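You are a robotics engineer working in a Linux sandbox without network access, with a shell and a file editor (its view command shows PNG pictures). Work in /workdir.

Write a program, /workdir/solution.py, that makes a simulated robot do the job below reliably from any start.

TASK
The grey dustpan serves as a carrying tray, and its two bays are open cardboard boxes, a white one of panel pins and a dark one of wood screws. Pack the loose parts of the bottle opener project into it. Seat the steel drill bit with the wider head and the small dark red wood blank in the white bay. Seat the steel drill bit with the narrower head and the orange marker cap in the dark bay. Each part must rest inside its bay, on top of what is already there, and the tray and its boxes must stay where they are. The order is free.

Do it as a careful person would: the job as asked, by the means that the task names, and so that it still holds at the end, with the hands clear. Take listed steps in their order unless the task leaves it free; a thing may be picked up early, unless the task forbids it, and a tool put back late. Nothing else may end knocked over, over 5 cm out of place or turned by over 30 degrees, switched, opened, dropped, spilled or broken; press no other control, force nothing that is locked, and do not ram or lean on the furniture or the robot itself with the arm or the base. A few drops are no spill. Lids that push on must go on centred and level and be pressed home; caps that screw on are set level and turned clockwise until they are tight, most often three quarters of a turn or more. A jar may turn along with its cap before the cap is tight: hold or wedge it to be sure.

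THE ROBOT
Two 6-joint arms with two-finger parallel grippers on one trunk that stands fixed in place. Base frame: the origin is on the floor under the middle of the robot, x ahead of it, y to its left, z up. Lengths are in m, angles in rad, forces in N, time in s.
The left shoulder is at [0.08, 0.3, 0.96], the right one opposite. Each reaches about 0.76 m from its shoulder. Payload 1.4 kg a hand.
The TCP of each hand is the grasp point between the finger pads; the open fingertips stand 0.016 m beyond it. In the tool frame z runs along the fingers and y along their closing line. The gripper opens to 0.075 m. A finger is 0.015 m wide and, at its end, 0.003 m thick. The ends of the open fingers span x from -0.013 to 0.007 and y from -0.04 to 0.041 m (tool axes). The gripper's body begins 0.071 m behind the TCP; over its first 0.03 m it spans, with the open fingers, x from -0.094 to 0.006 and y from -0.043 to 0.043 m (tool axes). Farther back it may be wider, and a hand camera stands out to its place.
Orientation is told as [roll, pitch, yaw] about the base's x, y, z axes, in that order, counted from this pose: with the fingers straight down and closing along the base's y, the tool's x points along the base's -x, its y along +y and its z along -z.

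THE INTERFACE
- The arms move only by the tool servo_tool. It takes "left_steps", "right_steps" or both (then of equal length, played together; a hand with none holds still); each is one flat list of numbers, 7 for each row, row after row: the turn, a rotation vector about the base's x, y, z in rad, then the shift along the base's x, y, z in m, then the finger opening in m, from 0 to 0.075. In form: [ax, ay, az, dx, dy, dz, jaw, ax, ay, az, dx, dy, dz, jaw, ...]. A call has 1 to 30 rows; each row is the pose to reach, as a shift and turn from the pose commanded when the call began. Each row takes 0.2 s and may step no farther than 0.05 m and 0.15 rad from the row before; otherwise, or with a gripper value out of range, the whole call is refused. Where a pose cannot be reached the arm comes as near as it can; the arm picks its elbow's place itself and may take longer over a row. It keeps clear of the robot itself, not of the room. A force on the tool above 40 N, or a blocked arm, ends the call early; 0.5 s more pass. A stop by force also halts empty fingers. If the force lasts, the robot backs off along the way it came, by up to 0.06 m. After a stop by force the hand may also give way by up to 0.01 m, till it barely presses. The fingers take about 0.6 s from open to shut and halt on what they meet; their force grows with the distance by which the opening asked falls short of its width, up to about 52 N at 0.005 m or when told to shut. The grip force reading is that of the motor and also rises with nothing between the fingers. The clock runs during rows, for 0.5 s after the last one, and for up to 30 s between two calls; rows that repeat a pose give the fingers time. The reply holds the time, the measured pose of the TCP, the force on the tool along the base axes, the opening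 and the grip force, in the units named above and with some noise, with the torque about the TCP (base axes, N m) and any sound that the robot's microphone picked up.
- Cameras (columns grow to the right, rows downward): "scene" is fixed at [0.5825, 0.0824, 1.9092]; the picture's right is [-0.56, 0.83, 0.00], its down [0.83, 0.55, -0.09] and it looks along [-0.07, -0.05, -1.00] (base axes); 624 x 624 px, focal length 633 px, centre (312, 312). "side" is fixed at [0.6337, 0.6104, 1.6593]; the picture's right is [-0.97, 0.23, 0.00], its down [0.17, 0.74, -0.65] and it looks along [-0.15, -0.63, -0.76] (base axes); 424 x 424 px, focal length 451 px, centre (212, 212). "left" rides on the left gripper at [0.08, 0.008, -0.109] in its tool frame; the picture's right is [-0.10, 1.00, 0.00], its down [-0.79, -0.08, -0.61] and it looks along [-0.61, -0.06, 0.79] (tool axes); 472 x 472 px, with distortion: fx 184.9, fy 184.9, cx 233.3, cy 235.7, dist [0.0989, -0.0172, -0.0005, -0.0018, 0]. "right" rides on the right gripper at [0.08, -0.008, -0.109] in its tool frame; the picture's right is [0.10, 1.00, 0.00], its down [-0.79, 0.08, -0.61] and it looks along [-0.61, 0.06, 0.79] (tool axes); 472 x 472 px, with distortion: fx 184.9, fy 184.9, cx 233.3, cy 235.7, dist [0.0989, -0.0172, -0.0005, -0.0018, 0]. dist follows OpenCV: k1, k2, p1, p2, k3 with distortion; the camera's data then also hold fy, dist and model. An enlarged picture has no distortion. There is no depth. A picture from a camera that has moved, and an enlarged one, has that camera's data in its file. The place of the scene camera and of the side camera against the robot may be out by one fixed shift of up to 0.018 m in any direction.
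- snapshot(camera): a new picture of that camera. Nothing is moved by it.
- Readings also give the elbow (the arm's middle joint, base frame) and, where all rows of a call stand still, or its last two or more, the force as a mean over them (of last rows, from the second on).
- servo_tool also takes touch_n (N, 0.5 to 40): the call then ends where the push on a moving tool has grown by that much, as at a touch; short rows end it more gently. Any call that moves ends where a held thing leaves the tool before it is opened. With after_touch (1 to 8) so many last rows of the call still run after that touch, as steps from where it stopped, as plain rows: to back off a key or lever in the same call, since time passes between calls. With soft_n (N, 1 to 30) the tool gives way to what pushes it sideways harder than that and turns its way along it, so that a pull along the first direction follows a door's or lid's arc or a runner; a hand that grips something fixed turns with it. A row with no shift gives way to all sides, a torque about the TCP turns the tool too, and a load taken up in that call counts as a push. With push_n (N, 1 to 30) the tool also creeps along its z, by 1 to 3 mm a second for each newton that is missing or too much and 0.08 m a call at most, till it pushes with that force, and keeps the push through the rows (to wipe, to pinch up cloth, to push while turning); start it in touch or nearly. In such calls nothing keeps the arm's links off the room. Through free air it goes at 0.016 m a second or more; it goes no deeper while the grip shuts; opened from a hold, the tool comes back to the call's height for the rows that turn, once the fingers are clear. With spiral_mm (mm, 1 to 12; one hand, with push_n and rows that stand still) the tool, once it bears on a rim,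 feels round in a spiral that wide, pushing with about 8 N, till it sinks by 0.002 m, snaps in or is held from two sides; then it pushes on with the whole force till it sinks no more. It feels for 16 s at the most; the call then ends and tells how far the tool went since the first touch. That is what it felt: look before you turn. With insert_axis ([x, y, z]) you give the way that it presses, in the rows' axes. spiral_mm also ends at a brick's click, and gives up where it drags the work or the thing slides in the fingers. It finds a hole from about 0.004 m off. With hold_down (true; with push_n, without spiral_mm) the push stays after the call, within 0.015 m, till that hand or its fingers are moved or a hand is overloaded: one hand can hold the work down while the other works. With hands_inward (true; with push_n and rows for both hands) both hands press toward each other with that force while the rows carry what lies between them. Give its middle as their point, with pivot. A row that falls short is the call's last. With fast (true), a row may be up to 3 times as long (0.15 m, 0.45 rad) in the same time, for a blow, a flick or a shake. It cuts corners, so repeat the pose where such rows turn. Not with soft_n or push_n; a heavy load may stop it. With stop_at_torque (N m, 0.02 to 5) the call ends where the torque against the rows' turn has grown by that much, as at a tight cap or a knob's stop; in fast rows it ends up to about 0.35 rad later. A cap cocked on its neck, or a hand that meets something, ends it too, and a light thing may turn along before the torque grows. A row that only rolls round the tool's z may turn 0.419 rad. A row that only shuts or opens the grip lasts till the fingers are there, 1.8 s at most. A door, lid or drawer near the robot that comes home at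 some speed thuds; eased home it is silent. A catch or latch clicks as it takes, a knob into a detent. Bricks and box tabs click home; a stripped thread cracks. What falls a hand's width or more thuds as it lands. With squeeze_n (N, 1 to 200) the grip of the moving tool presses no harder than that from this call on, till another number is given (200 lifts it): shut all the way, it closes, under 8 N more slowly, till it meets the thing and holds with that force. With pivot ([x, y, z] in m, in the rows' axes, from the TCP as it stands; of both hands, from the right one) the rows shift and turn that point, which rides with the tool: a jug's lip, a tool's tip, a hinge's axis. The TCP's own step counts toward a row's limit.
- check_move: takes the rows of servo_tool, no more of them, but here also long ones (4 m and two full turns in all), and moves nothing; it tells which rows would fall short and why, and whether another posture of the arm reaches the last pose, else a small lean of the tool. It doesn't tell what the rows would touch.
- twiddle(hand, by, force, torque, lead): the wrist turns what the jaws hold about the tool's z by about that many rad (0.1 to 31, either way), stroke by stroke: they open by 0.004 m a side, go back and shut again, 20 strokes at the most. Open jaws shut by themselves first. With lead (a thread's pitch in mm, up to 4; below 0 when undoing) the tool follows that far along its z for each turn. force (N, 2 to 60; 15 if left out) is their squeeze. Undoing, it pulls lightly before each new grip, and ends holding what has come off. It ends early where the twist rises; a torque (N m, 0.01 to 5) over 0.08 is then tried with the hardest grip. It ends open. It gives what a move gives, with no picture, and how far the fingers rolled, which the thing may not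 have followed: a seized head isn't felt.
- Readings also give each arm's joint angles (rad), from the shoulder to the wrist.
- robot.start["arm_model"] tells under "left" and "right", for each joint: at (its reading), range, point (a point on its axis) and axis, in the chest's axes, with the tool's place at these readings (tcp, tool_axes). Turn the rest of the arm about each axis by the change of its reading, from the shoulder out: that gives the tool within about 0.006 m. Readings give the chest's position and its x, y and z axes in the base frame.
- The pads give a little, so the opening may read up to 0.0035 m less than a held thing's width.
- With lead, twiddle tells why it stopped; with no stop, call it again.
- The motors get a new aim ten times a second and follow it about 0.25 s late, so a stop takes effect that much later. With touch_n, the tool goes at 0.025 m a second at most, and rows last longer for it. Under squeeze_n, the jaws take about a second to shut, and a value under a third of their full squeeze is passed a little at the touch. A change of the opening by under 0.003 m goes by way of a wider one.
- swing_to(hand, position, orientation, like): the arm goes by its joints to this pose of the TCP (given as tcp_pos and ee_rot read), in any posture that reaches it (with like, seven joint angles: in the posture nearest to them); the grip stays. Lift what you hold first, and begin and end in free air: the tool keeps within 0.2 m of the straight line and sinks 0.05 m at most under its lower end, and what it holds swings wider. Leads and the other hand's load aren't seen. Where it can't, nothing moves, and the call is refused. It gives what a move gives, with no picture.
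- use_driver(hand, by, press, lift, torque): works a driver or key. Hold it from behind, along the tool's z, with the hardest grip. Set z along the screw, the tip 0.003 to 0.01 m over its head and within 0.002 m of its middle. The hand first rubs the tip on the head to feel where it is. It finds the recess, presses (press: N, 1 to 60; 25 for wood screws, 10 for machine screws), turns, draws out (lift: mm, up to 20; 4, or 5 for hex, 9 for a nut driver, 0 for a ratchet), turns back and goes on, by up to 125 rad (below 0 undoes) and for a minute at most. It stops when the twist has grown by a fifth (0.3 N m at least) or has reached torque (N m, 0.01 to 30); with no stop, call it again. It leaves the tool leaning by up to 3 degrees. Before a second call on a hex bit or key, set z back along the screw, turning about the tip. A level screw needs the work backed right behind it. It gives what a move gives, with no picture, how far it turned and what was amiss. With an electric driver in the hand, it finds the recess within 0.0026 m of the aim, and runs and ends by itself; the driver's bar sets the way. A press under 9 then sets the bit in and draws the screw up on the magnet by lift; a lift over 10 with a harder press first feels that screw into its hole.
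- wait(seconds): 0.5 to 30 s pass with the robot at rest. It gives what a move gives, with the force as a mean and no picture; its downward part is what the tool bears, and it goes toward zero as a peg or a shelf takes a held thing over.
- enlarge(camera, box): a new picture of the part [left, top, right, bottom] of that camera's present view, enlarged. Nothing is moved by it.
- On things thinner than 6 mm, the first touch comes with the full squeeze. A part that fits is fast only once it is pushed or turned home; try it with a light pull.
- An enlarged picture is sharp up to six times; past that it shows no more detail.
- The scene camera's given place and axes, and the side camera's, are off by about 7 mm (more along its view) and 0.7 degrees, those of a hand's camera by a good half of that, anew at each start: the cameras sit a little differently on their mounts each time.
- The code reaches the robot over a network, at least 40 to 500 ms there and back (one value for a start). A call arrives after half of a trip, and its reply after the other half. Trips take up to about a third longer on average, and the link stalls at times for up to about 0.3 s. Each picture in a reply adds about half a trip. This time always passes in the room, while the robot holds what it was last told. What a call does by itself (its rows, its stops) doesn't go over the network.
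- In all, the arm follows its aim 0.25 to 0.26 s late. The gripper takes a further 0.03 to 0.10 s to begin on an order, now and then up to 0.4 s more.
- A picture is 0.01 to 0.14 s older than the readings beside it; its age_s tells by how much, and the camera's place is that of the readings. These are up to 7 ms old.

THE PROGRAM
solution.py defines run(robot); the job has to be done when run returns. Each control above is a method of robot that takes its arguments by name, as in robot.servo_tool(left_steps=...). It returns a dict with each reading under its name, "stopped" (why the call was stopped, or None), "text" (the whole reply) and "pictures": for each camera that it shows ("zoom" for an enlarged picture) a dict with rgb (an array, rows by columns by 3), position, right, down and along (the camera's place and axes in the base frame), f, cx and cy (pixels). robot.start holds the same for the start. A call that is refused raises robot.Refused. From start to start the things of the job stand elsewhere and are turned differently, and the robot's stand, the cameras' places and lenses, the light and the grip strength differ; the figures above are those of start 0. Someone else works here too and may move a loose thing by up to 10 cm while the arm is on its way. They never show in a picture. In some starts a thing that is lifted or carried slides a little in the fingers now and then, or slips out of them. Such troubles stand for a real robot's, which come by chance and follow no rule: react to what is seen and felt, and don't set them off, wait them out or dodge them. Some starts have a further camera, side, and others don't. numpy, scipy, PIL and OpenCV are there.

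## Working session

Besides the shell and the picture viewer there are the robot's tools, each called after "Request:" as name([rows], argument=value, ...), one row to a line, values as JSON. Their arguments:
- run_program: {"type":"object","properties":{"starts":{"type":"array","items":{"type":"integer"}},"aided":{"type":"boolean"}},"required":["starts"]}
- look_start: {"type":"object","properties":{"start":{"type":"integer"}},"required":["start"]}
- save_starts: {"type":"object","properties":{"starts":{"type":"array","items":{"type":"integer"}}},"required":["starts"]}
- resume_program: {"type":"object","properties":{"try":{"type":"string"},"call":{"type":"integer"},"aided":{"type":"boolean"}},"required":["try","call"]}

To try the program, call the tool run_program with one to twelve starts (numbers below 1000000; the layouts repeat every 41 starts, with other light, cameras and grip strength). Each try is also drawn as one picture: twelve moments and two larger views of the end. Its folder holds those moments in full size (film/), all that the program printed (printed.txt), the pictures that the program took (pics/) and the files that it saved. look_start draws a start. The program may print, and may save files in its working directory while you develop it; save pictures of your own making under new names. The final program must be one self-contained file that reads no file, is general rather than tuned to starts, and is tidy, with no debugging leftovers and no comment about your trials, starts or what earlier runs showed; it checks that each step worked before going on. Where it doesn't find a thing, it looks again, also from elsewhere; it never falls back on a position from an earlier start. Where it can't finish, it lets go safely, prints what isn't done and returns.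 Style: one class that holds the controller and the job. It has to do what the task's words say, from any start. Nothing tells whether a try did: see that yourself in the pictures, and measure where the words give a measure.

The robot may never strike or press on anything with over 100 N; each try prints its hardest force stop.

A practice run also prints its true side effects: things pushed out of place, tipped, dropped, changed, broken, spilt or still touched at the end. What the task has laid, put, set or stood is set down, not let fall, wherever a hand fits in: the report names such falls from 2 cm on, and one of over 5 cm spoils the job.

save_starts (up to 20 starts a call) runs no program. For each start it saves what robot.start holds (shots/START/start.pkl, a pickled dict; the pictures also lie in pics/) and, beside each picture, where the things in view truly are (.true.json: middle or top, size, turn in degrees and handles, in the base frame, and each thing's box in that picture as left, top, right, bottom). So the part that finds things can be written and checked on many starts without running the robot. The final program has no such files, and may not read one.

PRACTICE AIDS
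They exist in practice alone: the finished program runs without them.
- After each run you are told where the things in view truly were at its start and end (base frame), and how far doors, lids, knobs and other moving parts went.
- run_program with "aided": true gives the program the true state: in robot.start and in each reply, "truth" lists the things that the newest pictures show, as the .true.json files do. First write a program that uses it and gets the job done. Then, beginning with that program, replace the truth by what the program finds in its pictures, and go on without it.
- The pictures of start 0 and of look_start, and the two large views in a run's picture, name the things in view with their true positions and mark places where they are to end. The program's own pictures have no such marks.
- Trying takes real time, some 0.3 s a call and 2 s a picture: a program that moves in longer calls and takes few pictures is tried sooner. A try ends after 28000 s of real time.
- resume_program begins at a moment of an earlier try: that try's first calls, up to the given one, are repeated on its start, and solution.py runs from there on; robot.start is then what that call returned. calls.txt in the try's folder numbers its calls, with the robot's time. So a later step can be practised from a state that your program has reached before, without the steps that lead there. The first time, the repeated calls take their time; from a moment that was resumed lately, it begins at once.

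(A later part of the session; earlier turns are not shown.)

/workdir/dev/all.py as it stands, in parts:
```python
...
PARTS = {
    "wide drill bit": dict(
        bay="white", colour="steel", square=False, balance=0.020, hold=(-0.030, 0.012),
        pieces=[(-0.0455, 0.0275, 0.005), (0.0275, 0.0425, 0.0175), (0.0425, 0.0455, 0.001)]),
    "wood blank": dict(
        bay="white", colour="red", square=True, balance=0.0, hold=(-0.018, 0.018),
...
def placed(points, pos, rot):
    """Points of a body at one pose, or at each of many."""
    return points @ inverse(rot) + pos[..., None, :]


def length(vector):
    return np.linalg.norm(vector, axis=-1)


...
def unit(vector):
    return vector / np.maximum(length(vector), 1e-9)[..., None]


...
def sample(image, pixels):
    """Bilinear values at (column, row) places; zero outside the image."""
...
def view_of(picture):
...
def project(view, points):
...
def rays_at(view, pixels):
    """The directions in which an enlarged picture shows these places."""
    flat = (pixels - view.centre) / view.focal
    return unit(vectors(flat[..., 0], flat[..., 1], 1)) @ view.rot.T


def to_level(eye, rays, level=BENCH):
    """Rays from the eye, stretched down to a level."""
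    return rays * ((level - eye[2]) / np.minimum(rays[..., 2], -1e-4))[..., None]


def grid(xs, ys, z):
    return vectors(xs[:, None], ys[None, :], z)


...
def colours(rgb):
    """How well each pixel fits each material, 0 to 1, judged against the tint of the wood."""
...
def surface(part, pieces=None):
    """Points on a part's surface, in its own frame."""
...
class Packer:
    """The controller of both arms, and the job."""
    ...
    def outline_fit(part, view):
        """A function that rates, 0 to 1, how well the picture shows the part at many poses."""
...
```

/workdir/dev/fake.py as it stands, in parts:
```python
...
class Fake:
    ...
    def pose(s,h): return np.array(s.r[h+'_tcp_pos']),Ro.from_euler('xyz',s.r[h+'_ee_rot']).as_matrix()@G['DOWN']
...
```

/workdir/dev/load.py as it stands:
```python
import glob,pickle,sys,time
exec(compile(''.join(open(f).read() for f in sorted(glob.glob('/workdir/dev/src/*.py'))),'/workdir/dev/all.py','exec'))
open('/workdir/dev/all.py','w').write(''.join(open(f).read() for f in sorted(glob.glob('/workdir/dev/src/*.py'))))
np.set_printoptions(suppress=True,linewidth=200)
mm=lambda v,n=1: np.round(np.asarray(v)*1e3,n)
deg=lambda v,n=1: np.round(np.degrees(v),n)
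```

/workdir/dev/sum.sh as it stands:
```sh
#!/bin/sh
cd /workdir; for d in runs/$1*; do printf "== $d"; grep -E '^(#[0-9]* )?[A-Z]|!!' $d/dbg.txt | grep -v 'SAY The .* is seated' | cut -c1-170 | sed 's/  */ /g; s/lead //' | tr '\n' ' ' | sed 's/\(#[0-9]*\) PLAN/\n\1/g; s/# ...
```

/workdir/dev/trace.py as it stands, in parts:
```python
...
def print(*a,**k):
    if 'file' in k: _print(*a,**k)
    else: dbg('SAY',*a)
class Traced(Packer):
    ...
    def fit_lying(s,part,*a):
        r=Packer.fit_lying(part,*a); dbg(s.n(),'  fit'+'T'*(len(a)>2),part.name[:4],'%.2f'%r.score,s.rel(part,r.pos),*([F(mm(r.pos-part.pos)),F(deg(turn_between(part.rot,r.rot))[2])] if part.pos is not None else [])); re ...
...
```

Request:
run_program(starts=[89,130,94,124,96,171], aided=true)

```text
start 89: the program ran to its end; ended at 733 s after 413 calls; force stops 0; side effects: none; picture: runs/022_start89/film.png
truly, at the start (base frame, m): 35 mm Forstner bit middle [0.638, 0.108, 0.912], turned -90.0 degrees; box of panel pins middle [0.67, -0.05, 0.93], turned -90.0 degrees; red hardwood blank middle [0.555, 0.103, 0.91], turned -64.0 degrees; 20 mm Forstner bit middle [0.683, -0.281, 0.908], turned -90.0 degrees; box of wood screws middle [0.67, -0.163, 0.93], turned -90.0 degrees; orange marker cap middle [0.571, -0.306, 0.906], turned 0.0 degrees; wax tin middle [0.682, 0.35, 0.916], turned -90.0 degrees; black marker cap middle [0.632, -0.474, 0.907], turned -167.0 degrees; wax tin lid middle [0.682, 0.35, 0.931], turned -90.0 degrees; dustpan middle [0.632, -0.101, 0.932], turned 0.0 degrees; black marker middle [0.646, -0.532, 0.906], turned -167.0 degrees; cotton rag middle [0.695, 0.558, 0.901], its own corners [[0.582, 0.647, 0.901], [0.604, 0.451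, 0.901], [0.801, 0.472, 0.901], [0.779, 0.668, 0.901]], 100% lying open; top tool unit drawer middle [0.759, -0.41, 0.779], slid to 0.0 (shut 0.0, open 0.475); left finish cupboard door middle [0.561, 0.409, 0.511], turned to 0.0 degrees (shut 0.0, open 108.0)
truly, at the end (base frame, m): 35 mm Forstner bit middle [0.602, 0.164, 0.912], turned 125.0 degrees; box of panel pins middle [0.67, -0.05, 0.93], turned -90.0 degrees; red hardwood blank middle [0.681, -0.063, 0.917], turned -103.0 degrees; 20 mm Forstner bit middle [0.692, -0.159, 0.915], turned 0.0 degrees; box of wood screws middle [0.67, -0.163, 0.93], turned -90.0 degrees; orange marker cap middle [0.658, -0.163, 0.913], turned -178.0 degrees; black marker cap middle [0.632, -0.474, 0.907], turned -167.0 degrees; wax tin lid middle [0.682, 0.35, 0.931], turned -90.0 degrees; black marker middle [0.646, -0.532, 0.906], turned -167.0 degrees; wax tin middle [0.682, 0.35, 0.916], turned -90.0 degrees
truly, parts that move: top tool unit drawer slides from 0 (shut) to 475 (open) mm: 0 at the start, 0 to 0 on the way, 0 at the end; left finish cupboard door turns from 0 (shut) to 108 (open) degrees: 0 at the start, 0 to 0 on the way, 0 at the end; second tool unit drawer slides from 0 (shut) to 475 (open) mm: 0 at the start, 0 to 0 on the way, 0 at the end; right finish cupboard door turns from 0 (shut) to 108 (open) degrees: 0 at the start, 0 to 0 on the way, 0 at the end

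start 130: the program ran to its end; ended at 294 s after 209 calls; force stops 0; side effects: none; picture: runs/022_start130/film.png
truly, at the start (base frame, m): 35 mm Forstner bit middle [0.638, 0.108, 0.912], turned -90.0 degrees; box of panel pins middle [0.67, -0.05, 0.93], turned -90.0 degrees; red hardwood blank middle [0.555, 0.103, 0.91], turned -64.0 degrees; 20 mm Forstner bit middle [0.683, -0.281, 0.908], turned -90.0 degrees; box of wood screws middle [0.67, -0.163, 0.93], turned -90.0 degrees; orange marker cap middle [0.571, -0.306, 0.906], turned 0.0 degrees; wax tin middle [0.682, 0.35, 0.916], turned -90.0 degrees; black marker cap middle [0.632, -0.474, 0.907], turned -167.0 degrees; wax tin lid middle [0.682, 0.35, 0.931], turned -90.0 degrees; dustpan middle [0.632, -0.101, 0.932], turned 0.0 degrees; black marker middle [0.646, -0.532, 0.906], turned -167.0 degrees; cotton rag middle [0.695, 0.558, 0.901], its own corners [[0.582, 0.647, 0.901], [0.604, 0.451, 0.901], [0.801, 0.472, 0.901], [0.779, 0.668, 0.901]], 100% lying open; top tool unit drawer middle [0.759, -0.41, 0.779], slid to 0.0 (shut 0.0, open 0.475); left finish cupboard door middle [0.561, 0.409, 0.511], turned to 0.0 degrees (shut 0.0, open 108.0)
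truly, at the end (base frame, m): 35 mm Forstner bit middle [0.688, -0.058, 0.919], turned -141.0 degrees; box of panel pins middle [0.67, -0.051, 0.93], turned -90.0 degrees; red hardwood blank middle [0.655, -0.064, 0.918], turned -92.0 degrees; 20 mm Forstner bit middle [0.686, -0.163, 0.915], turned -5.0 degrees; box of wood screws middle [0.67, -0.164, 0.93], turned -89.0 degrees; orange marker cap middle [0.657, -0.164, 0.913], turned -147.0 degrees; black marker cap middle [0.632, -0.474, 0.907], turned -167.0 degrees; wax tin lid middle [0.682, 0.35, 0.931], turned -90.0 degrees; black marker middle [0.646, -0.532, 0.906], turned -167.0 degrees; wax tin middle [0.682, 0.35, 0.916], turned -90.0 degrees
truly, parts that move: top tool unit drawer slides from 0 (shut) to 475 (open) mm: 0 at the start, 0 to 0 on the way, 0 at the end; left finish cupboard door turns from 0 (shut) to 108 (open) degrees: 0 at the start, 0 to 0 on the way, 0 at the end; second tool unit drawer slides from 0 (shut) to 475 (open) mm: 0 at the start, 0 to 0 on the way, 0 at the end; right finish cupboard door turns from 0 (shut) to 108 (open) degrees: 0 at the start, 0 to 0 on the way, 0 at the end

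start 94: the program ran to its end; ended at 1016 s after 439 calls; force stops 0; side effects: none; picture: runs/022_start94/film.png
truly, at the start (base frame, m): 35 mm Forstner bit middle [0.588, 0.108, 0.912], turned -90.0 degrees; box of panel pins middle [0.62, -0.05, 0.93], turned -90.0 degrees; red hardwood blank middle [0.726, 0.238, 0.91], turned 179.0 degrees; 20 mm Forstner bit middle [0.633, -0.281, 0.908], turned -90.0 degrees; box of wood screws middle [0.62, -0.163, 0.93], turned -90.0 degrees; orange marker cap middle [0.521, -0.306, 0.906], turned 0.0 degrees; wax tin middle [0.632, 0.35, 0.916], turned -90.0 degrees; wax tin lid middle [0.632, 0.35, 0.931], turned -90.0 degrees; black marker cap middle [0.582, -0.474, 0.907], turned -167.0 degrees; dustpan middle [0.582, -0.101, 0.932], turned 0.0 degrees; black marker middle [0.596, -0.532, 0.906], turned -167.0 degrees; top tool unit drawer middle [0.709, -0.41, 0.779], slid to 0.0 (shut 0.0, open 0.475); cotton rag middle [0.645, 0.558, 0.901], its own corners [[0.532, 0.647, 0.901], [0.554, 0.451, 0.901], [0.751, 0.472, 0.901], [0.729, 0.668, 0.901]], 100% lying open; left finish cupboard door middle [0.511, 0.409, 0.511], turned to 0.0 degrees (shut 0.0, open 108.0); second tool unit drawer middle [0.709, -0.41, 0.635], slid to 0.0 (shut 0.0, open 0.475); battery charger middle [0.842, -0.32, 0.92], turned -90.0 degrees
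truly, at the end (base frame, m): 35 mm Forstner bit middle [0.549, 0.17, 0.912], turned 37.0 degrees; box of panel pins middle [0.62, -0.05, 0.93], turned -90.0 degrees; red hardwood blank middle [0.636, -0.044, 0.917], turned 94.0 degrees; 20 mm Forstner bit middle [0.618, -0.155, 0.914], turned 163.0 degrees; box of wood screws middle [0.62, -0.163, 0.93], turned -90.0 degrees; orange marker cap middle [0.638, -0.162, 0.913], turned -6.0 degrees; black marker cap middle [0.582, -0.474, 0.907], turned -167.0 degrees; wax tin lid middle [0.632, 0.35, 0.931], turned -90.0 degrees; wax tin middle [0.632, 0.35, 0.916], turned -90.0 degrees; black marker middle [0.596, -0.532, 0.906], turned -167.0 degrees; cotton rag middle [0.645, 0.558, 0.901], its own corners [[0.532, 0.647, 0.901], [0.554, 0.451, 0.901], [0.751, 0.472, 0.901], [0.729, 0.668, 0.901]], 100% lying open; dustpan middle [0.582, -0.101, 0.932], turned 0.0 degrees
truly, parts that move: top tool unit drawer slides from 0 (shut) to 475 (open) mm: 0 at the start, 0 to 0 on the way, 0 at the end; left finish cupboard door turns from 0 (shut) to 108 (open) degrees: 0 at the start, 0 to 0 on the way, 0 at the end; second tool unit drawer slides from 0 (shut) to 475 (open) mm: 0 at the start, 0 to 0 on the way, 0 at the end; right finish cupboard door turns from 0 (shut) to 108 (open) degrees: 0 at the start, 0 to 0 on the way, 0 at the end

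start 124: the program ran to its end; ended at 384 s after 272 calls; force stops 0; side effects: none; picture: runs/022_start124/film.png
truly, at the start (base frame, m): 35 mm Forstner bit middle [0.588, 0.108, 0.912], turned -90.0 degrees; box of panel pins middle [0.62, -0.05, 0.93], turned -90.0 degrees; red hardwood blank middle [0.597, 0.193, 0.91], turned 71.0 degrees; 20 mm Forstner bit middle [0.633, -0.281, 0.908], turned -90.0 degrees; box of wood screws middle [0.62, -0.163, 0.93], turned -90.0 degrees; orange marker cap middle [0.521, -0.306, 0.906], turned 0.0 degrees; wax tin middle [0.632, 0.35, 0.916], turned -90.0 degrees; wax tin lid middle [0.632, 0.35, 0.931], turned -90.0 degrees; black marker cap middle [0.582, -0.474, 0.907], turned -167.0 degrees; dustpan middle [0.582, -0.101, 0.932], turned 0.0 degrees; black marker middle [0.596, -0.532, 0.906], turned -167.0 degrees; top tool unit drawer middle [0.709, -0.41, 0.779], slid to 0.0 (shut 0.0, open 0.475); cotton rag middle [0.645, 0.558, 0.901], its own corners [[0.532, 0.647, 0.901], [0.554, 0.451, 0.901], [0.751, 0.472, 0.901], [0.729, 0.668, 0.901]], 100% lying open; left finish cupboard door middle [0.511, 0.409, 0.511], turned to 0.0 degrees (shut 0.0, open 108.0); second tool unit drawer middle [0.709, -0.41, 0.635], slid to 0.0 (shut 0.0, open 0.475); battery charger middle [0.842, -0.32, 0.92], turned -90.0 degrees
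truly, at the end (base frame, m): 35 mm Forstner bit middle [0.618, -0.048, 0.919], turned 28.0 degrees; box of panel pins middle [0.62, -0.05, 0.93], turned -90.0 degrees; red hardwood blank middle [0.6, -0.059, 0.925], turned 90.0 degrees; 20 mm Forstner bit middle [0.613, -0.155, 0.915], turned 162.0 degrees; box of wood screws middle [0.62, -0.163, 0.93], turned -90.0 degrees; orange marker cap middle [0.634, -0.159, 0.913], turned -6.0 degrees; black marker cap middle [0.582, -0.474, 0.907], turned -167.0 degrees; wax tin lid middle [0.632, 0.35, 0.931], turned -90.0 degrees; wax tin middle [0.632, 0.35, 0.916], turned -90.0 degrees; black marker middle [0.596, -0.532, 0.906], turned -167.0 degrees; cotton rag middle [0.645, 0.558, 0.901], its own corners [[0.532, 0.647, 0.901], [0.554, 0.451, 0.901], [0.751, 0.472, 0.901], [0.729, 0.668, 0.901]], 100% lying open; dustpan middle [0.582, -0.101, 0.932], turned 0.0 degrees
truly, parts that move: top tool unit drawer slides from 0 (shut) to 475 (open) mm: 0 at the start, 0 to 0 on the way, 0 at the end; left finish cupboard door turns from 0 (shut) to 108 (open) degrees: 0 at the start, 0 to 0 on the way, 0 at the end; second tool unit drawer slides from 0 (shut) to 475 (open) mm: 0 at the start, 0 to 0 on the way, 0 at the end; right finish cupboard door turns from 0 (shut) to 108 (open) degrees: 0 at the start, 0 to 0 on the way, 0 at the end

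start 96: the program ran to its end; ended at 317 s after 209 calls; force stops 0; side effects: none; picture: runs/022_start96/film.png
truly, at the start (base frame, m): 35 mm Forstner bit middle [0.538, 0.108, 0.912], turned -90.0 degrees; box of panel pins middle [0.57, -0.05, 0.93], turned -90.0 degrees; red hardwood blank middle [0.543, 0.251, 0.91], turned -148.0 degrees; 20 mm Forstner bit middle [0.583, -0.281, 0.908], turned -90.0 degrees; box of wood screws middle [0.57, -0.163, 0.93], turned -90.0 degrees; orange marker cap middle [0.471, -0.306, 0.906], turned 0.0 degrees; wax tin middle [0.582, 0.35, 0.916], turned -90.0 degrees; black marker cap middle [0.532, -0.474, 0.907], turned -167.0 degrees; wax tin lid middle [0.582, 0.35, 0.931], turned -90.0 degrees; dustpan middle [0.532, -0.101, 0.932], turned 0.0 degrees; black marker middle [0.546, -0.532, 0.906], turned -167.0 degrees; top tool unit drawer middle [0.659, -0.41, 0.779], slid to 0.0 (shut 0.0, open 0.475); cotton rag middle [0.595, 0.558, 0.901], its own corners [[0.482, 0.647, 0.901], [0.504, 0.451, 0.901], [0.701, 0.472, 0.901], [0.679, 0.668, 0.901]], 100% lying open; left finish cupboard door middle [0.461, 0.409, 0.511], turned to 0.0 degrees (shut 0.0, open 108.0); second tool unit drawer middle [0.659, -0.41, 0.635], slid to 0.0 (shut 0.0, open 0.475)
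truly, at the end (base frame, m): 35 mm Forstner bit middle [0.59, -0.057, 0.919], turned -21.0 degrees; box of panel pins middle [0.571, -0.05, 0.93], turned -90.0 degrees; red hardwood blank middle [0.559, -0.069, 0.918], turned 98.0 degrees; 20 mm Forstner bit middle [0.571, -0.158, 0.915], turned 156.0 degrees; box of wood screws middle [0.57, -0.163, 0.93], turned -90.0 degrees; orange marker cap middle [0.588, -0.153, 0.913], turned -17.0 degrees; black marker cap middle [0.532, -0.474, 0.907], turned -167.0 degrees; wax tin lid middle [0.582, 0.35, 0.931], turned -90.0 degrees; wax tin middle [0.582, 0.35, 0.916], turned -90.0 degrees; black marker middle [0.546, -0.532, 0.906], turned -167.0 degrees; cotton rag middle [0.595, 0.558, 0.901], its own corners [[0.482, 0.647, 0.901], [0.504, 0.451, 0.901], [0.701, 0.472, 0.901], [0.679, 0.668, 0.901]], 100% lying open; dustpan middle [0.532, -0.101, 0.932], turned 0.0 degrees; top tool unit drawer middle [0.659, -0.41, 0.779], slid to 0.0 (shut 0.0, open 0.475)
truly, parts that move: top tool unit drawer slides from 0 (shut) to 475 (open) mm: 0 at the start, 0 to 0 on the way, 0 at the end; left finish cupboard door turns from 0 (shut) to 108 (open) degrees: 0 at the start, 0 to 0 on the way, 0 at the end; second tool unit drawer slides from 0 (shut) to 475 (open) mm: 0 at the start, 0 to 0 on the way, 0 at the end; right finish cupboard door turns from 0 (shut) to 108 (open) degrees: 0 at the start, 0 to 0 on the way, 0 at the end

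start 171: the program ran to its end; ended at 282 s after 215 calls; force stops 0; side effects: none; picture: runs/022_start171/film.png
truly, at the start (base frame, m): 35 mm Forstner bit middle [0.638, 0.108, 0.912], turned -90.0 degrees; box of panel pins middle [0.67, -0.05, 0.93], turned -90.0 degrees; red hardwood blank middle [0.555, 0.103, 0.91], turned -64.0 degrees; 20 mm Forstner bit middle [0.683, -0.281, 0.908], turned -90.0 degrees; box of wood screws middle [0.67, -0.163, 0.93], turned -90.0 degrees; orange marker cap middle [0.571, -0.306, 0.906], turned 0.0 degrees; wax tin middle [0.682, 0.35, 0.916], turned -90.0 degrees; black marker cap middle [0.632, -0.474, 0.907], turned -167.0 degrees; wax tin lid middle [0.682, 0.35, 0.931], turned -90.0 degrees; dustpan middle [0.632, -0.101, 0.932], turned 0.0 degrees; black marker middle [0.646, -0.532, 0.906], turned -167.0 degrees; top tool unit drawer middle [0.759, -0.41, 0.779], slid to 0.0 (shut 0.0, open 0.475); cotton rag middle [0.695, 0.558, 0.901], its own corners [[0.582, 0.647, 0.901], [0.604, 0.451, 0.901], [0.801, 0.472, 0.901], [0.779, 0.668, 0.901]], 100% lying open; left finish cupboard door middle [0.561, 0.409, 0.511], turned to 0.0 degrees (shut 0.0, open 108.0)
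truly, at the end (base frame, m): 35 mm Forstner bit middle [0.688, -0.059, 0.919], turned -160.0 degrees; box of panel pins middle [0.67, -0.052, 0.93], turned -90.0 degrees; red hardwood blank middle [0.654, -0.066, 0.918], turned -94.0 degrees; 20 mm Forstner bit middle [0.695, -0.166, 0.915], turned -7.0 degrees; box of wood screws middle [0.67, -0.164, 0.93], turned -90.0 degrees; orange marker cap middle [0.656, -0.164, 0.913], turned -178.0 degrees; black marker cap middle [0.632, -0.474, 0.907], turned -167.0 degrees; wax tin lid middle [0.682, 0.35, 0.931], turned -90.0 degrees; black marker middle [0.646, -0.532, 0.906], turned -167.0 degrees; wax tin middle [0.682, 0.35, 0.916], turned -90.0 degrees
truly, parts that move: top tool unit drawer slides from 0 (shut) to 475 (open) mm: 0 at the start, 0 to 0 on the way, 0 at the end; left finish cupboard door turns from 0 (shut) to 108 (open) degrees: 0 at the start, 0 to 0 on the way, 0 at the end; second tool unit drawer slides from 0 (shut) to 475 (open) mm: 0 at the start, 0 to 0 on the way, 0 at the end; right finish cupboard door turns from 0 (shut) to 108 (open) degrees: 0 at the start, 0 to 0 on the way, 0 at the end
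```

```bash
cd /workdir && dev/sum.sh 022
```

```text
== runs/022_start124
#42 wide [-32 158 912]t99 l w10 3 15 tilt [28] [0 -3 -4] [0 -10 -33] #42 TURN 10[-16 -5 102][-37 52 0] LETGO [-72 219 912]t99 [-69 217 912]t99 #75 FOUND wide True [-70 216 913] t99 [-69 217 912]t99 
#78 wide [-69 217 912]t99 l w10 2 8 tilt [52] [4 5 -7] [196 -26 -14] LETGO [-6 7 945]t115 [-2 1 919]t100 SEATED [-6 6 920] [-2 1 919]t100 
#126 wood [-23 243 910]t0 l w56 4 17 tilt [40] [-6 0 -3] [-11 8 -14] #165 NO SIGHT l LETGO [-4 -10 946]t15 [-20 -9 925]t90 SEATED [-20 -11 918] [-20 -9 925]t90 
#179 narr [13 -118 908]t94 r w10 1 5 tilt [36] [6 -4 -19] [165 -29 28] LETGO [6 6 934]t120 [-7 8 915]t94 SEATED [5 6 915] [-7 8 915]t94 
#230 mark [-99 -143 906]t90 r w13 0 2 tilt [4] [4 -11 -20] [1 5 -24] LETGO [11 4 936]t84 [14 4 913]t90 SEATED [11 5 914] [14 4 913]t90 CPU 66 
== runs/022_start130
#42 wide [-32 158 912]t99 l w10 6 20 tilt [39] [0 2 4] [-2 -6 -41] #42 TURN 24[-32 -12 103][-42 62 0] LETGO [3 -2 961]t96 [18 -7 919]t99 SEATED [-2 1 920] [18 -7 919]t99 
#84 wood [-115 153 910]t0 r w56 4 7 tilt [48] [-9 -4 -1] [170 1 16] #109 NO SIGHT r LETGO [5 -10 955]t14 [-15 -13 918]t90 SEATED [1 -8 918] [-15 -13 918]t90 
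#122 narr [13 -118 908]t94 r w10 3 8 tilt [41] [5 -6 -12] [168 -28 48] LETGO [8 3 943]t116 [14 1 915]t94 SEATED [7 5 915] [14 1 915]t94 
#166 mark [-99 -143 906]t90 r w52 3 4 tilt [20] [7 -8 -14] [8 -4 -29] #184 SLID 0.61 2.2 [-10] [20 -204 1001]t94 #190 SLID 0.59 3.8 [-9] [12 5 982]t93 LETGO [10 1 941]t93 [-13 0 913]t90 SEATED [10 4 914] [-13 0 913]t90 CPU 53 
== runs/022_start171
#42 wide [-32 158 912]t99 l w10 6 20 tilt [39] [0 -7 5] [3 -4 -41] #42 TURN 24[-32 -12 103][-42 62 0]  !! 70 None {'left hand out of reach, approached as far as the arm can': 'row 1 (row 1: the arm is stretched; short by 0.0 m and 0.052 rad)'} LETGO [10 -1 958]t94 [19 -8 919]t99 SEATED [6 1 920] [19 -8 919]t99 
#82 wood [-115 153 910]t0 r w56 4 7 tilt [48] [-10 -4 -2] [170 0 15] #111 NO SIGHT r LETGO [6 -11 952]t15 [-16 -13 918]t90 SEATED [4 -9 918] [-16 -13 918]t90 
#125 narr [13 -117 908]t94 r w10 3 7 tilt [41] [5 -11 -14] [176 -29 50] LETGO [12 3 943]t119 [25 -2 915]t94 SEATED [11 6 915] [25 -2 915]t94 
#169 mark [-99 -142 906]t90 r w52 3 4 tilt [20] [2 -10 -15] [184 0 29] #193 SLID 0.73 2.5 [-12] [17 -207 1002]t93 #202 SLID 0.72 3.0 [-14] [10 1 979]t92 LETGO [10 0 937]t92 [-14 0 913]t90 SEATED [9 2 914] [-14 0 913]t90 CPU 50 
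== runs/022_start89
#43 wide [-32 158 912]t99 l w10 6 17 tilt [39] [0 -2 5] [-3 -4 -41] #43 TURN 19[-32 -11 103][-42 62 0] LETGO [-70 215 913]t100 [-68 214 912]t99 #81 LOST wide [-68 214 912]t99 
#103 wide [-68 214 912]t99 l w10 647 13 tilt [51] [0 0 0] [186 -1 15] #103 PULL 1119 27.7 [-36 17 0] #103 TURN None SAY Setback (wide drill bit): there is no safe way to take it #109 LOST wide [-68 214 912]t99 
#131 wide [-68 214 912]t99 l w10 666 13 tilt [51] [0 -1 1] [185 -2 14] #131 PULL 1115 27.7 [-36 17 0] #131 TURN None SAY Setback (wide drill bit): there is no safe way to take it #137 LOST wide [-68 214 912]t99 
#159 wide [-68 214 912]t99 l w10 587 13 tilt [51] [0 2 -3] [186 3 17] #159 PULL 1210 27.7 [-36 17 0] #159 TURN None SAY Setback (wide drill bit): there is no safe way to take it #165 LOST wide [-68 214 912]t99 
#168 wood [-115 153 910]t0 l w56 4 8 tilt [40] [-8 0 0] [163 -5 28] #193 NO SIGHT l LETGO [6 -11 956]t29 [11 -13 917]t0 #209 LOST wide [-68 214 912]t99 SEATED [0 -9 918] [11 -13 917]t0 
#211 narr [13 -118 908]t94 r w10 4 7 tilt [41] [5 -11 -14] [176 -28 50] LETGO [11 7 938]t118 [21 4 915]t94 #266 LOST wide [-68 214 912]t99 SEATED [10 5 915] [21 4 915]t94 
#271 mark [-99 -143 906]t90 r w52 3 3 tilt [24] [-3 -11 -16] [178 -2 27] #291 SLID 0.77 2.6 [-12] [17 -206 995]t92 #300 SLID 0.80 3.1 [-14] [12 1 972]t91 LETGO [11 1 938]t91 [-12 0 913]t90 #313 LOST wide [-68 214 912]t99 SEATED [10 0 914] [-12 0 913]t90 
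#332 wide [-68 214 912]t99 l w10 807 13 tilt [48] [0 -3 0] [180 0 18] #332 PULL 1347 4.0 [-39 10 0] #332 TURN None SAY Setback (wide drill bit): there is no safe way to take it #338 LOST wide [-68 214 912]t99 
#357 wide [-68 214 912]t99 l w10 617 13 tilt [51] [-2 3 -4] [182 5 18] #357 PULL 1049 27.7 [-39 10 0] #357 TURN None SAY Setback (wide drill bit): there is no safe way to take it #363 LOST wide [-68 214 912]t99 
#382 wide [-68 214 912]t99 l w10 526 13 tilt [51] [-2 3 -4] [182 5 18] #382 PULL 1352 4.0 [-39 10 0] #382 TURN None SAY Setback (wide drill bit): there is no safe way to take it #388 LOST wide [-68 214 912]t99 
#407 wide [-68 214 912]t99 l w10 605 13 tilt [51] [-2 3 -4] [182 5 18] #407 PULL 1034 27.7 [-39 10 0] #407 TURN None SAY Setback (wide drill bit): there is no safe way to take it #413 LOST wide [-68 214 912]t99 SAY The wide drill bit is NOT known to be seated in the white bay. CPU 217 
== runs/022_start94
#42 wide [-32 158 912]t99 l w10 3 15 tilt [28] [0 -1 -3] [3 -9 -32] #42 TURN 11[-16 -5 102][-37 52 0] LETGO [-72 221 913]t99 [-71 220 912]t99 #77 LOST wide [-71 220 912]t99 
#105 wide [-71 220 912]t99 l w10 624 16 tilt [51] [0 3 -6] [186 3 3] #105 PULL 838 27.7 [-39 10 0] #105 TURN None SAY Setback (wide drill bit): there is no safe way to take it #111 LOST wide [-71 220 912]t99 
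#139 wide [-71 220 912]t99 l w10 624 16 tilt [51] [0 3 -6] [186 3 2] #139 PULL 722 27.7 [-39 10 0] #139 TURN None SAY Setback (wide drill bit): there is no safe way to take it #145 LOST wide [-71 220 912]t99 
#173 wide [-71 220 912]t99 l w10 624 16 tilt [51] [0 3 -6] [186 3 2] #173 PULL 730 27.7 [-39 10 0] #173 TURN None SAY Setback (wide drill bit): there is no safe way to take it #179 LOST wide [-71 220 912]t99 
#182 wood [106 288 910]t0 l w21 4 8 tilt [52] [2 -4 -2] [176 16 42] LETGO [6 4 948]t44 [16 6 917]t0 #225 LOST wide [-71 220 912]t99 SEATED [5 6 918] [16 6 917]t0 
#227 narr [13 -118 908]t94 r w10 1 5 tilt [36] [6 -6 -18] [170 -30 29] LETGO [6 7 934]t120 [1 7 915]t94 #269 LOST wide [-71 220 912]t99 SEATED [5 8 915] [1 7 915]t94 
#274 mark [-99 -143 906]t90 r w13 0 3 tilt [4] [2 -10 -19] [180 -6 24] LETGO [11 2 934]t84 [18 1 913]t90 #315 LOST wide [-71 220 912]t99 SEATED [11 4 914] [18 1 913]t90 
#340 wide [-71 220 912]t99 l w10 597 17 tilt [48] [0 3 -4] [185 -1 5] #340 PULL 727 27.7 [-39 10 0] #340 TURN None SAY Setback (wide drill bit): there is no safe way to take it #346 LOST wide [-71 220 912]t99 
#371 wide [-71 220 912]t99 l w10 625 16 tilt [51] [-1 0 -5] [187 4 13] #371 PULL 710 27.7 [-39 10 0] #371 TURN None SAY Setback (wide drill bit): there is no safe way to take it #377 LOST wide [-71 220 912]t99 
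#402 wide [-71 220 912]t99 l w10 624 16 tilt [51] [-1 0 -5] [187 4 13] #402 PULL 712 27.7 [-39 10 0] #402 TURN None SAY Setback (wide drill bit): there is no safe way to take it #408 LOST wide [-71 220 912]t99 
#433 wide [-71 220 912]t99 l w10 594 15 tilt [48] [0 1 -5] [186 -3 1] #433 PULL 730 27.7 [-39 10 0] #433 TURN None SAY Setback (wide drill bit): there is no safe way to take it #439 LOST wide [-71 220 912]t99 SAY The wide drill bit is NOT known to be seated in the white bay. CPU 291 
== runs/022_start96
#42 wide [-32 158 912]t99 l w10 3 12 tilt [30] [-4 -2 -6] [8 -23 -41] LETGO [7 -6 951]t112 [19 -7 919]t99 SEATED [5 -5 920] [19 -7 919]t99 
#91 wood [-27 301 910]t0 l w21 1 9 tilt [40] [-13 -6 -5] [180 0 25] LETGO [9 -14 946]t21 [-12 -19 918]t90 SEATED [7 -13 918] [-12 -19 918]t90 
#130 narr [13 -118 908]t94 r w10 1 5 tilt [36] [6 -3 -19] [165 -30 23] LETGO [4 6 936]t119 [2 4 915]t94 SEATED [2 7 915] [2 4 915]t94 
#175 mark [-99 -143 906]t90 r w13 0 2 tilt [4] [-4 -7 -23] [1 8 -14] LETGO [11 10 933]t88 [18 10 913]t90 SEATED [9 9 914] [18 10 913]t90 CPU 49 
```

```bash
cd /workdir && sed -n '/LETGO/,/PLAN/p' runs/022_start89/dbg.txt | head -50; sed -n '/LETGO/,/LOST/p' runs/022_start94/dbg.txt | head -8; sed -n '70,84p' runs/022_start94/calls.txt | cut -c1-120; cat dev/show3.py
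```

```text
#73 LETGO [-70 215 913]t100 [-68 214 912]t99
#78   fit wide 0.60 [-76 215 913] [2.4 -6.0 -7.0] [-3.2]
#79   fit wide 0.50 [14 -232 913] [92.8 -452.7 -7.0] [-86.8]
#80   fit wide 0.32 [-350 -605 913] [-271.9 -825.5 -7.0] [111.2]
#81   fit wide 0.40 [-189 -634 913] [-110.3 -854.6 -7.0] [-90.4]
#81 LOST wide [-68 214 912]t99
#82   fit wood 0.71 [-122 154 911] [-0.0 0.0 0.0] [0.0]
#83   fit narr 0.56 [13 -120 908] [-0.0 -0.0 0.0] [-0.0]
#84   fit mark 0.90 [-101 -147 907] [0.0 -0.1 0.0] [0.0]
#86   sight r 0.88 [0.1 -0.8 -0.3] [-0.2 -0.1 -0.0]
#86   fit wide 0.45 [14 -239 913]
#86   fit wide 0.34 [-148 -423 913]
#86   fit wide 0.37 [-149 -512 913]
#86   fit wide 0.25 [-123 -705 913]
#88   sight r 0.91 [0.1 -0.5 -0.2] [0.1 -0.1 0.1]
#88   fit wide 0.51 [14 -241 913]
#88   fit wide 0.39 [94 -140 913]
#88   fit wide 0.58 [-33 -456 913]
#88   fit wide 0.38 [-5 -144 913]
#90   sight r 0.90 [-0.1 0.2 -0.5] [0.0 -0.1 0.0]
#90   fit wide 0.36 [-161 650 913]
#90   fit wide 0.36 [-173 566 913]
#90   fit wide 0.27 [-153 -146 913]
#90   fit wide 0.25 [-43 481 913]
#93   sight r 0.92 [1.2 -0.5 -0.7] [0.4 0.1 0.3]
#93   fit wide 0.35 [-99 -701 913]
#93   fit wide 0.25 [123 -719 913]
#93   fit wide 0.18 [166 -679 913]
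#95   sight r 0.86 [-1.7 -0.5 -0.2] [0.3 0.1 0.1]
#95   fit wide 0.32 [102 -681 913]
#95   fit wide 0.24 [332 -285 913]
#97   sight r 0.90 [-0.1 -1.2 -0.1] [0.1 -0.1 0.2]
#97   fit wide 0.43 [84 222 913]
#97   fit wide 0.37 [-15 -180 913]
#97   fit wide 0.28 [247 -693 913]
#97   fit wide 0.25 [253 382 913]
#101   sight l 0.91 [-0.2 0.9 0.4] [-0.1 -0.1 0.0]
#101   fit wide 0.62 [-74 217 913]
#103 PLAN wide [-68 214 912]t99 l w10 647 13 tilt [51] [0 0 0] [186 -1 15]
#201 LETGO [6 -11 956]t29 [11 -13 917]t0
#206   fit wide 0.62 [-75 215 913]
#207   fit wide 0.50 [15 -232 913]
#208   fit wide 0.33 [-365 -602 913]
#209   fit wide 0.40 [-188 -633 913]
#209 LOST wide [-68 214 912]t99
#209 SEATED wood [0 -9 918] [11 -13 917]t0
#210   fit narr 0.56 [13 -120 908] [0.0 -0.0 0.0] [-0.0]
#211   fit mark 0.90 [-101 -147 907] [0.0 0.1 0.0] [0.0]
#211 PLAN narr [13 -118 908]t94 r w10 4 7 tilt [41] [5 -11 -14] [176 -28 50]
#258 LETGO [11 7 938]t118 [21 4 915]t94
#69 LETGO [-72 221 913]t99 [-71 220 912]t99
#74   fit wide 0.67 [-73 218 913] [2.2 -0.7 -7.0] [1.1]
#75   fit wide 0.54 [12 -225 913] [87.3 -444.2 -7.0] [-84.7]
#76   fit wide 0.49 [-31 -443 913] [44.2 -661.5 -7.0] [-148.3]
#77   fit wide 0.42 [-207 570 913] [-132.3 350.8 -7.0] [-21.7]
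#77 LOST wide [-71 220 912]t99
#217 LETGO [6 4 948]t44 [16 6 917]t0
#222   fit wide 0.68 [-73 218 913]
70 125.8 s servo_tool
71 129.7 s servo_tool
72 129.9 s snapshot
73 130.4 s enlarge
74 132.9 s enlarge
75 133.6 s enlarge
76 134.2 s enlarge
77 134.8 s enlarge
78 136.6 s enlarge
79 138.0 s enlarge
80 139.5 s enlarge
81 143.3 s servo_tool
82 143.6 s snapshot
83 149.6 s servo_tool
84 149.9 s snapshot
import pickle,sys,cv2,numpy as np,glob
ims=[]
for tag in sys.argv[3:]:
    tag,_,k=tag.partition(':')
    D=pickle.load(open(glob.glob(f'/workdir/runs/*{tag}/rec.pkl')[0],'rb')); sz=int(sys.argv[2])
    r=D['calls'][int(k)-1][2] if k else [c[2] for c in D['calls'] if c[0]=='enlarge' and c[1]['camera']=='scene'][-1]
    im=cv2.resize(r['pictures']['zoom']['rgb'][30:-30,30:-30,::-1],(sz,sz),interpolation=cv2.INTER_AREA); cv2.putText(im,tag,(4,16),0,.5,(0,255,0)); ims.append(im)
n=int(sys.argv[1])
while len(ims)%n: ims.append(ims[0]*0)
cv2.imwrite('/workdir/dev/t.png',np.vstack([np.hstack(ims[i:i+n]) for i in range(0,len(ims),n)]))
```

```bash
cd /workdir/dev && cat > t53.py <<'E'
from load import *
def parts_of(part, view, pose):
        ray = unit(pose.pos - view.pos)
        side = unit(np.cross(pose.rot[:, 0], ray))
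        axes = np.array([np.cross(ray, side), side, ray])
        around = grid(np.arange(-80, 81), np.arange(-30, 31), 0) / 1000
        pixels, shares = project(view, pose.pos + around @ axes), colours(view.rgb)
        grey = sample(np.maximum(1 - shares["steel"], view.hidden), pixels) < 0.5
        patches, _ = ndimage.label(ndimage.maximum_filter(grey, 3))
        size = np.ptp(around[patches == patches[70:90, 30].max(), :2], axis=0) - 0.001
        skin = (placed(surface(part), pose.pos, pose.rot) - view.pos) @ axes.T
        long, wide = size / length(pose.pos - view.pos) / np.ptp(skin[:, :2] / skin[:, 2:], axis=0)
        shine = np.percentile(sample(shares["bright"], pixels[35:125, 27:34]), 85)
        return np.round([shine,long,wide],2)
if __name__=='__main__':
  ims=[]
  for tag,k,xy in(('89',78,(.595,.165)),('94',74,(.547,.168)),('124',75,(.55,.166)),('94',76,(.59,-.49))):
    D=pickle.load(open(f'../runs/022_start{tag}/rec.pkl','rb')); v=view_of(D['calls'][k-1][2]['pictures']['zoom'])
    part=Record(name='w',**PARTS['wide drill bit']); c=v.pos+to_level(v.pos,rays_at(v,np.array([312.,312])),.91)
    f=Packer.fit_lying(part,Packer.outline_fit(part,v),[*c[:2],np.radians(249)]); print(f.score,parts_of(part,v,f)); sh=colours(v.rgb)
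    ims.append(np.vstack([cv2.resize(x,(380,380)) for x in(v.rgb[...,::-1],np.dstack([sh['steel'],sh['bright']*sh['steel'],sh['steel']*0]).astype('f')*255)]))
  cv2.imwrite('t.png',np.hstack(ims).astype('u1'))
E
python t53.py; grep -l is_this_bit t*.py g*.py collect*.py; grep -l find_on_bench t*.py
```

```text
0.3648459202275262 [0.9  1.14 1.7 ]
0.6717473739758134 [0.84 1.   0.89]
0.6590822192840278 [0.88 0.99 0.86]
0.4418948103790171 [0.79 1.52 0.96]
t35.py
```

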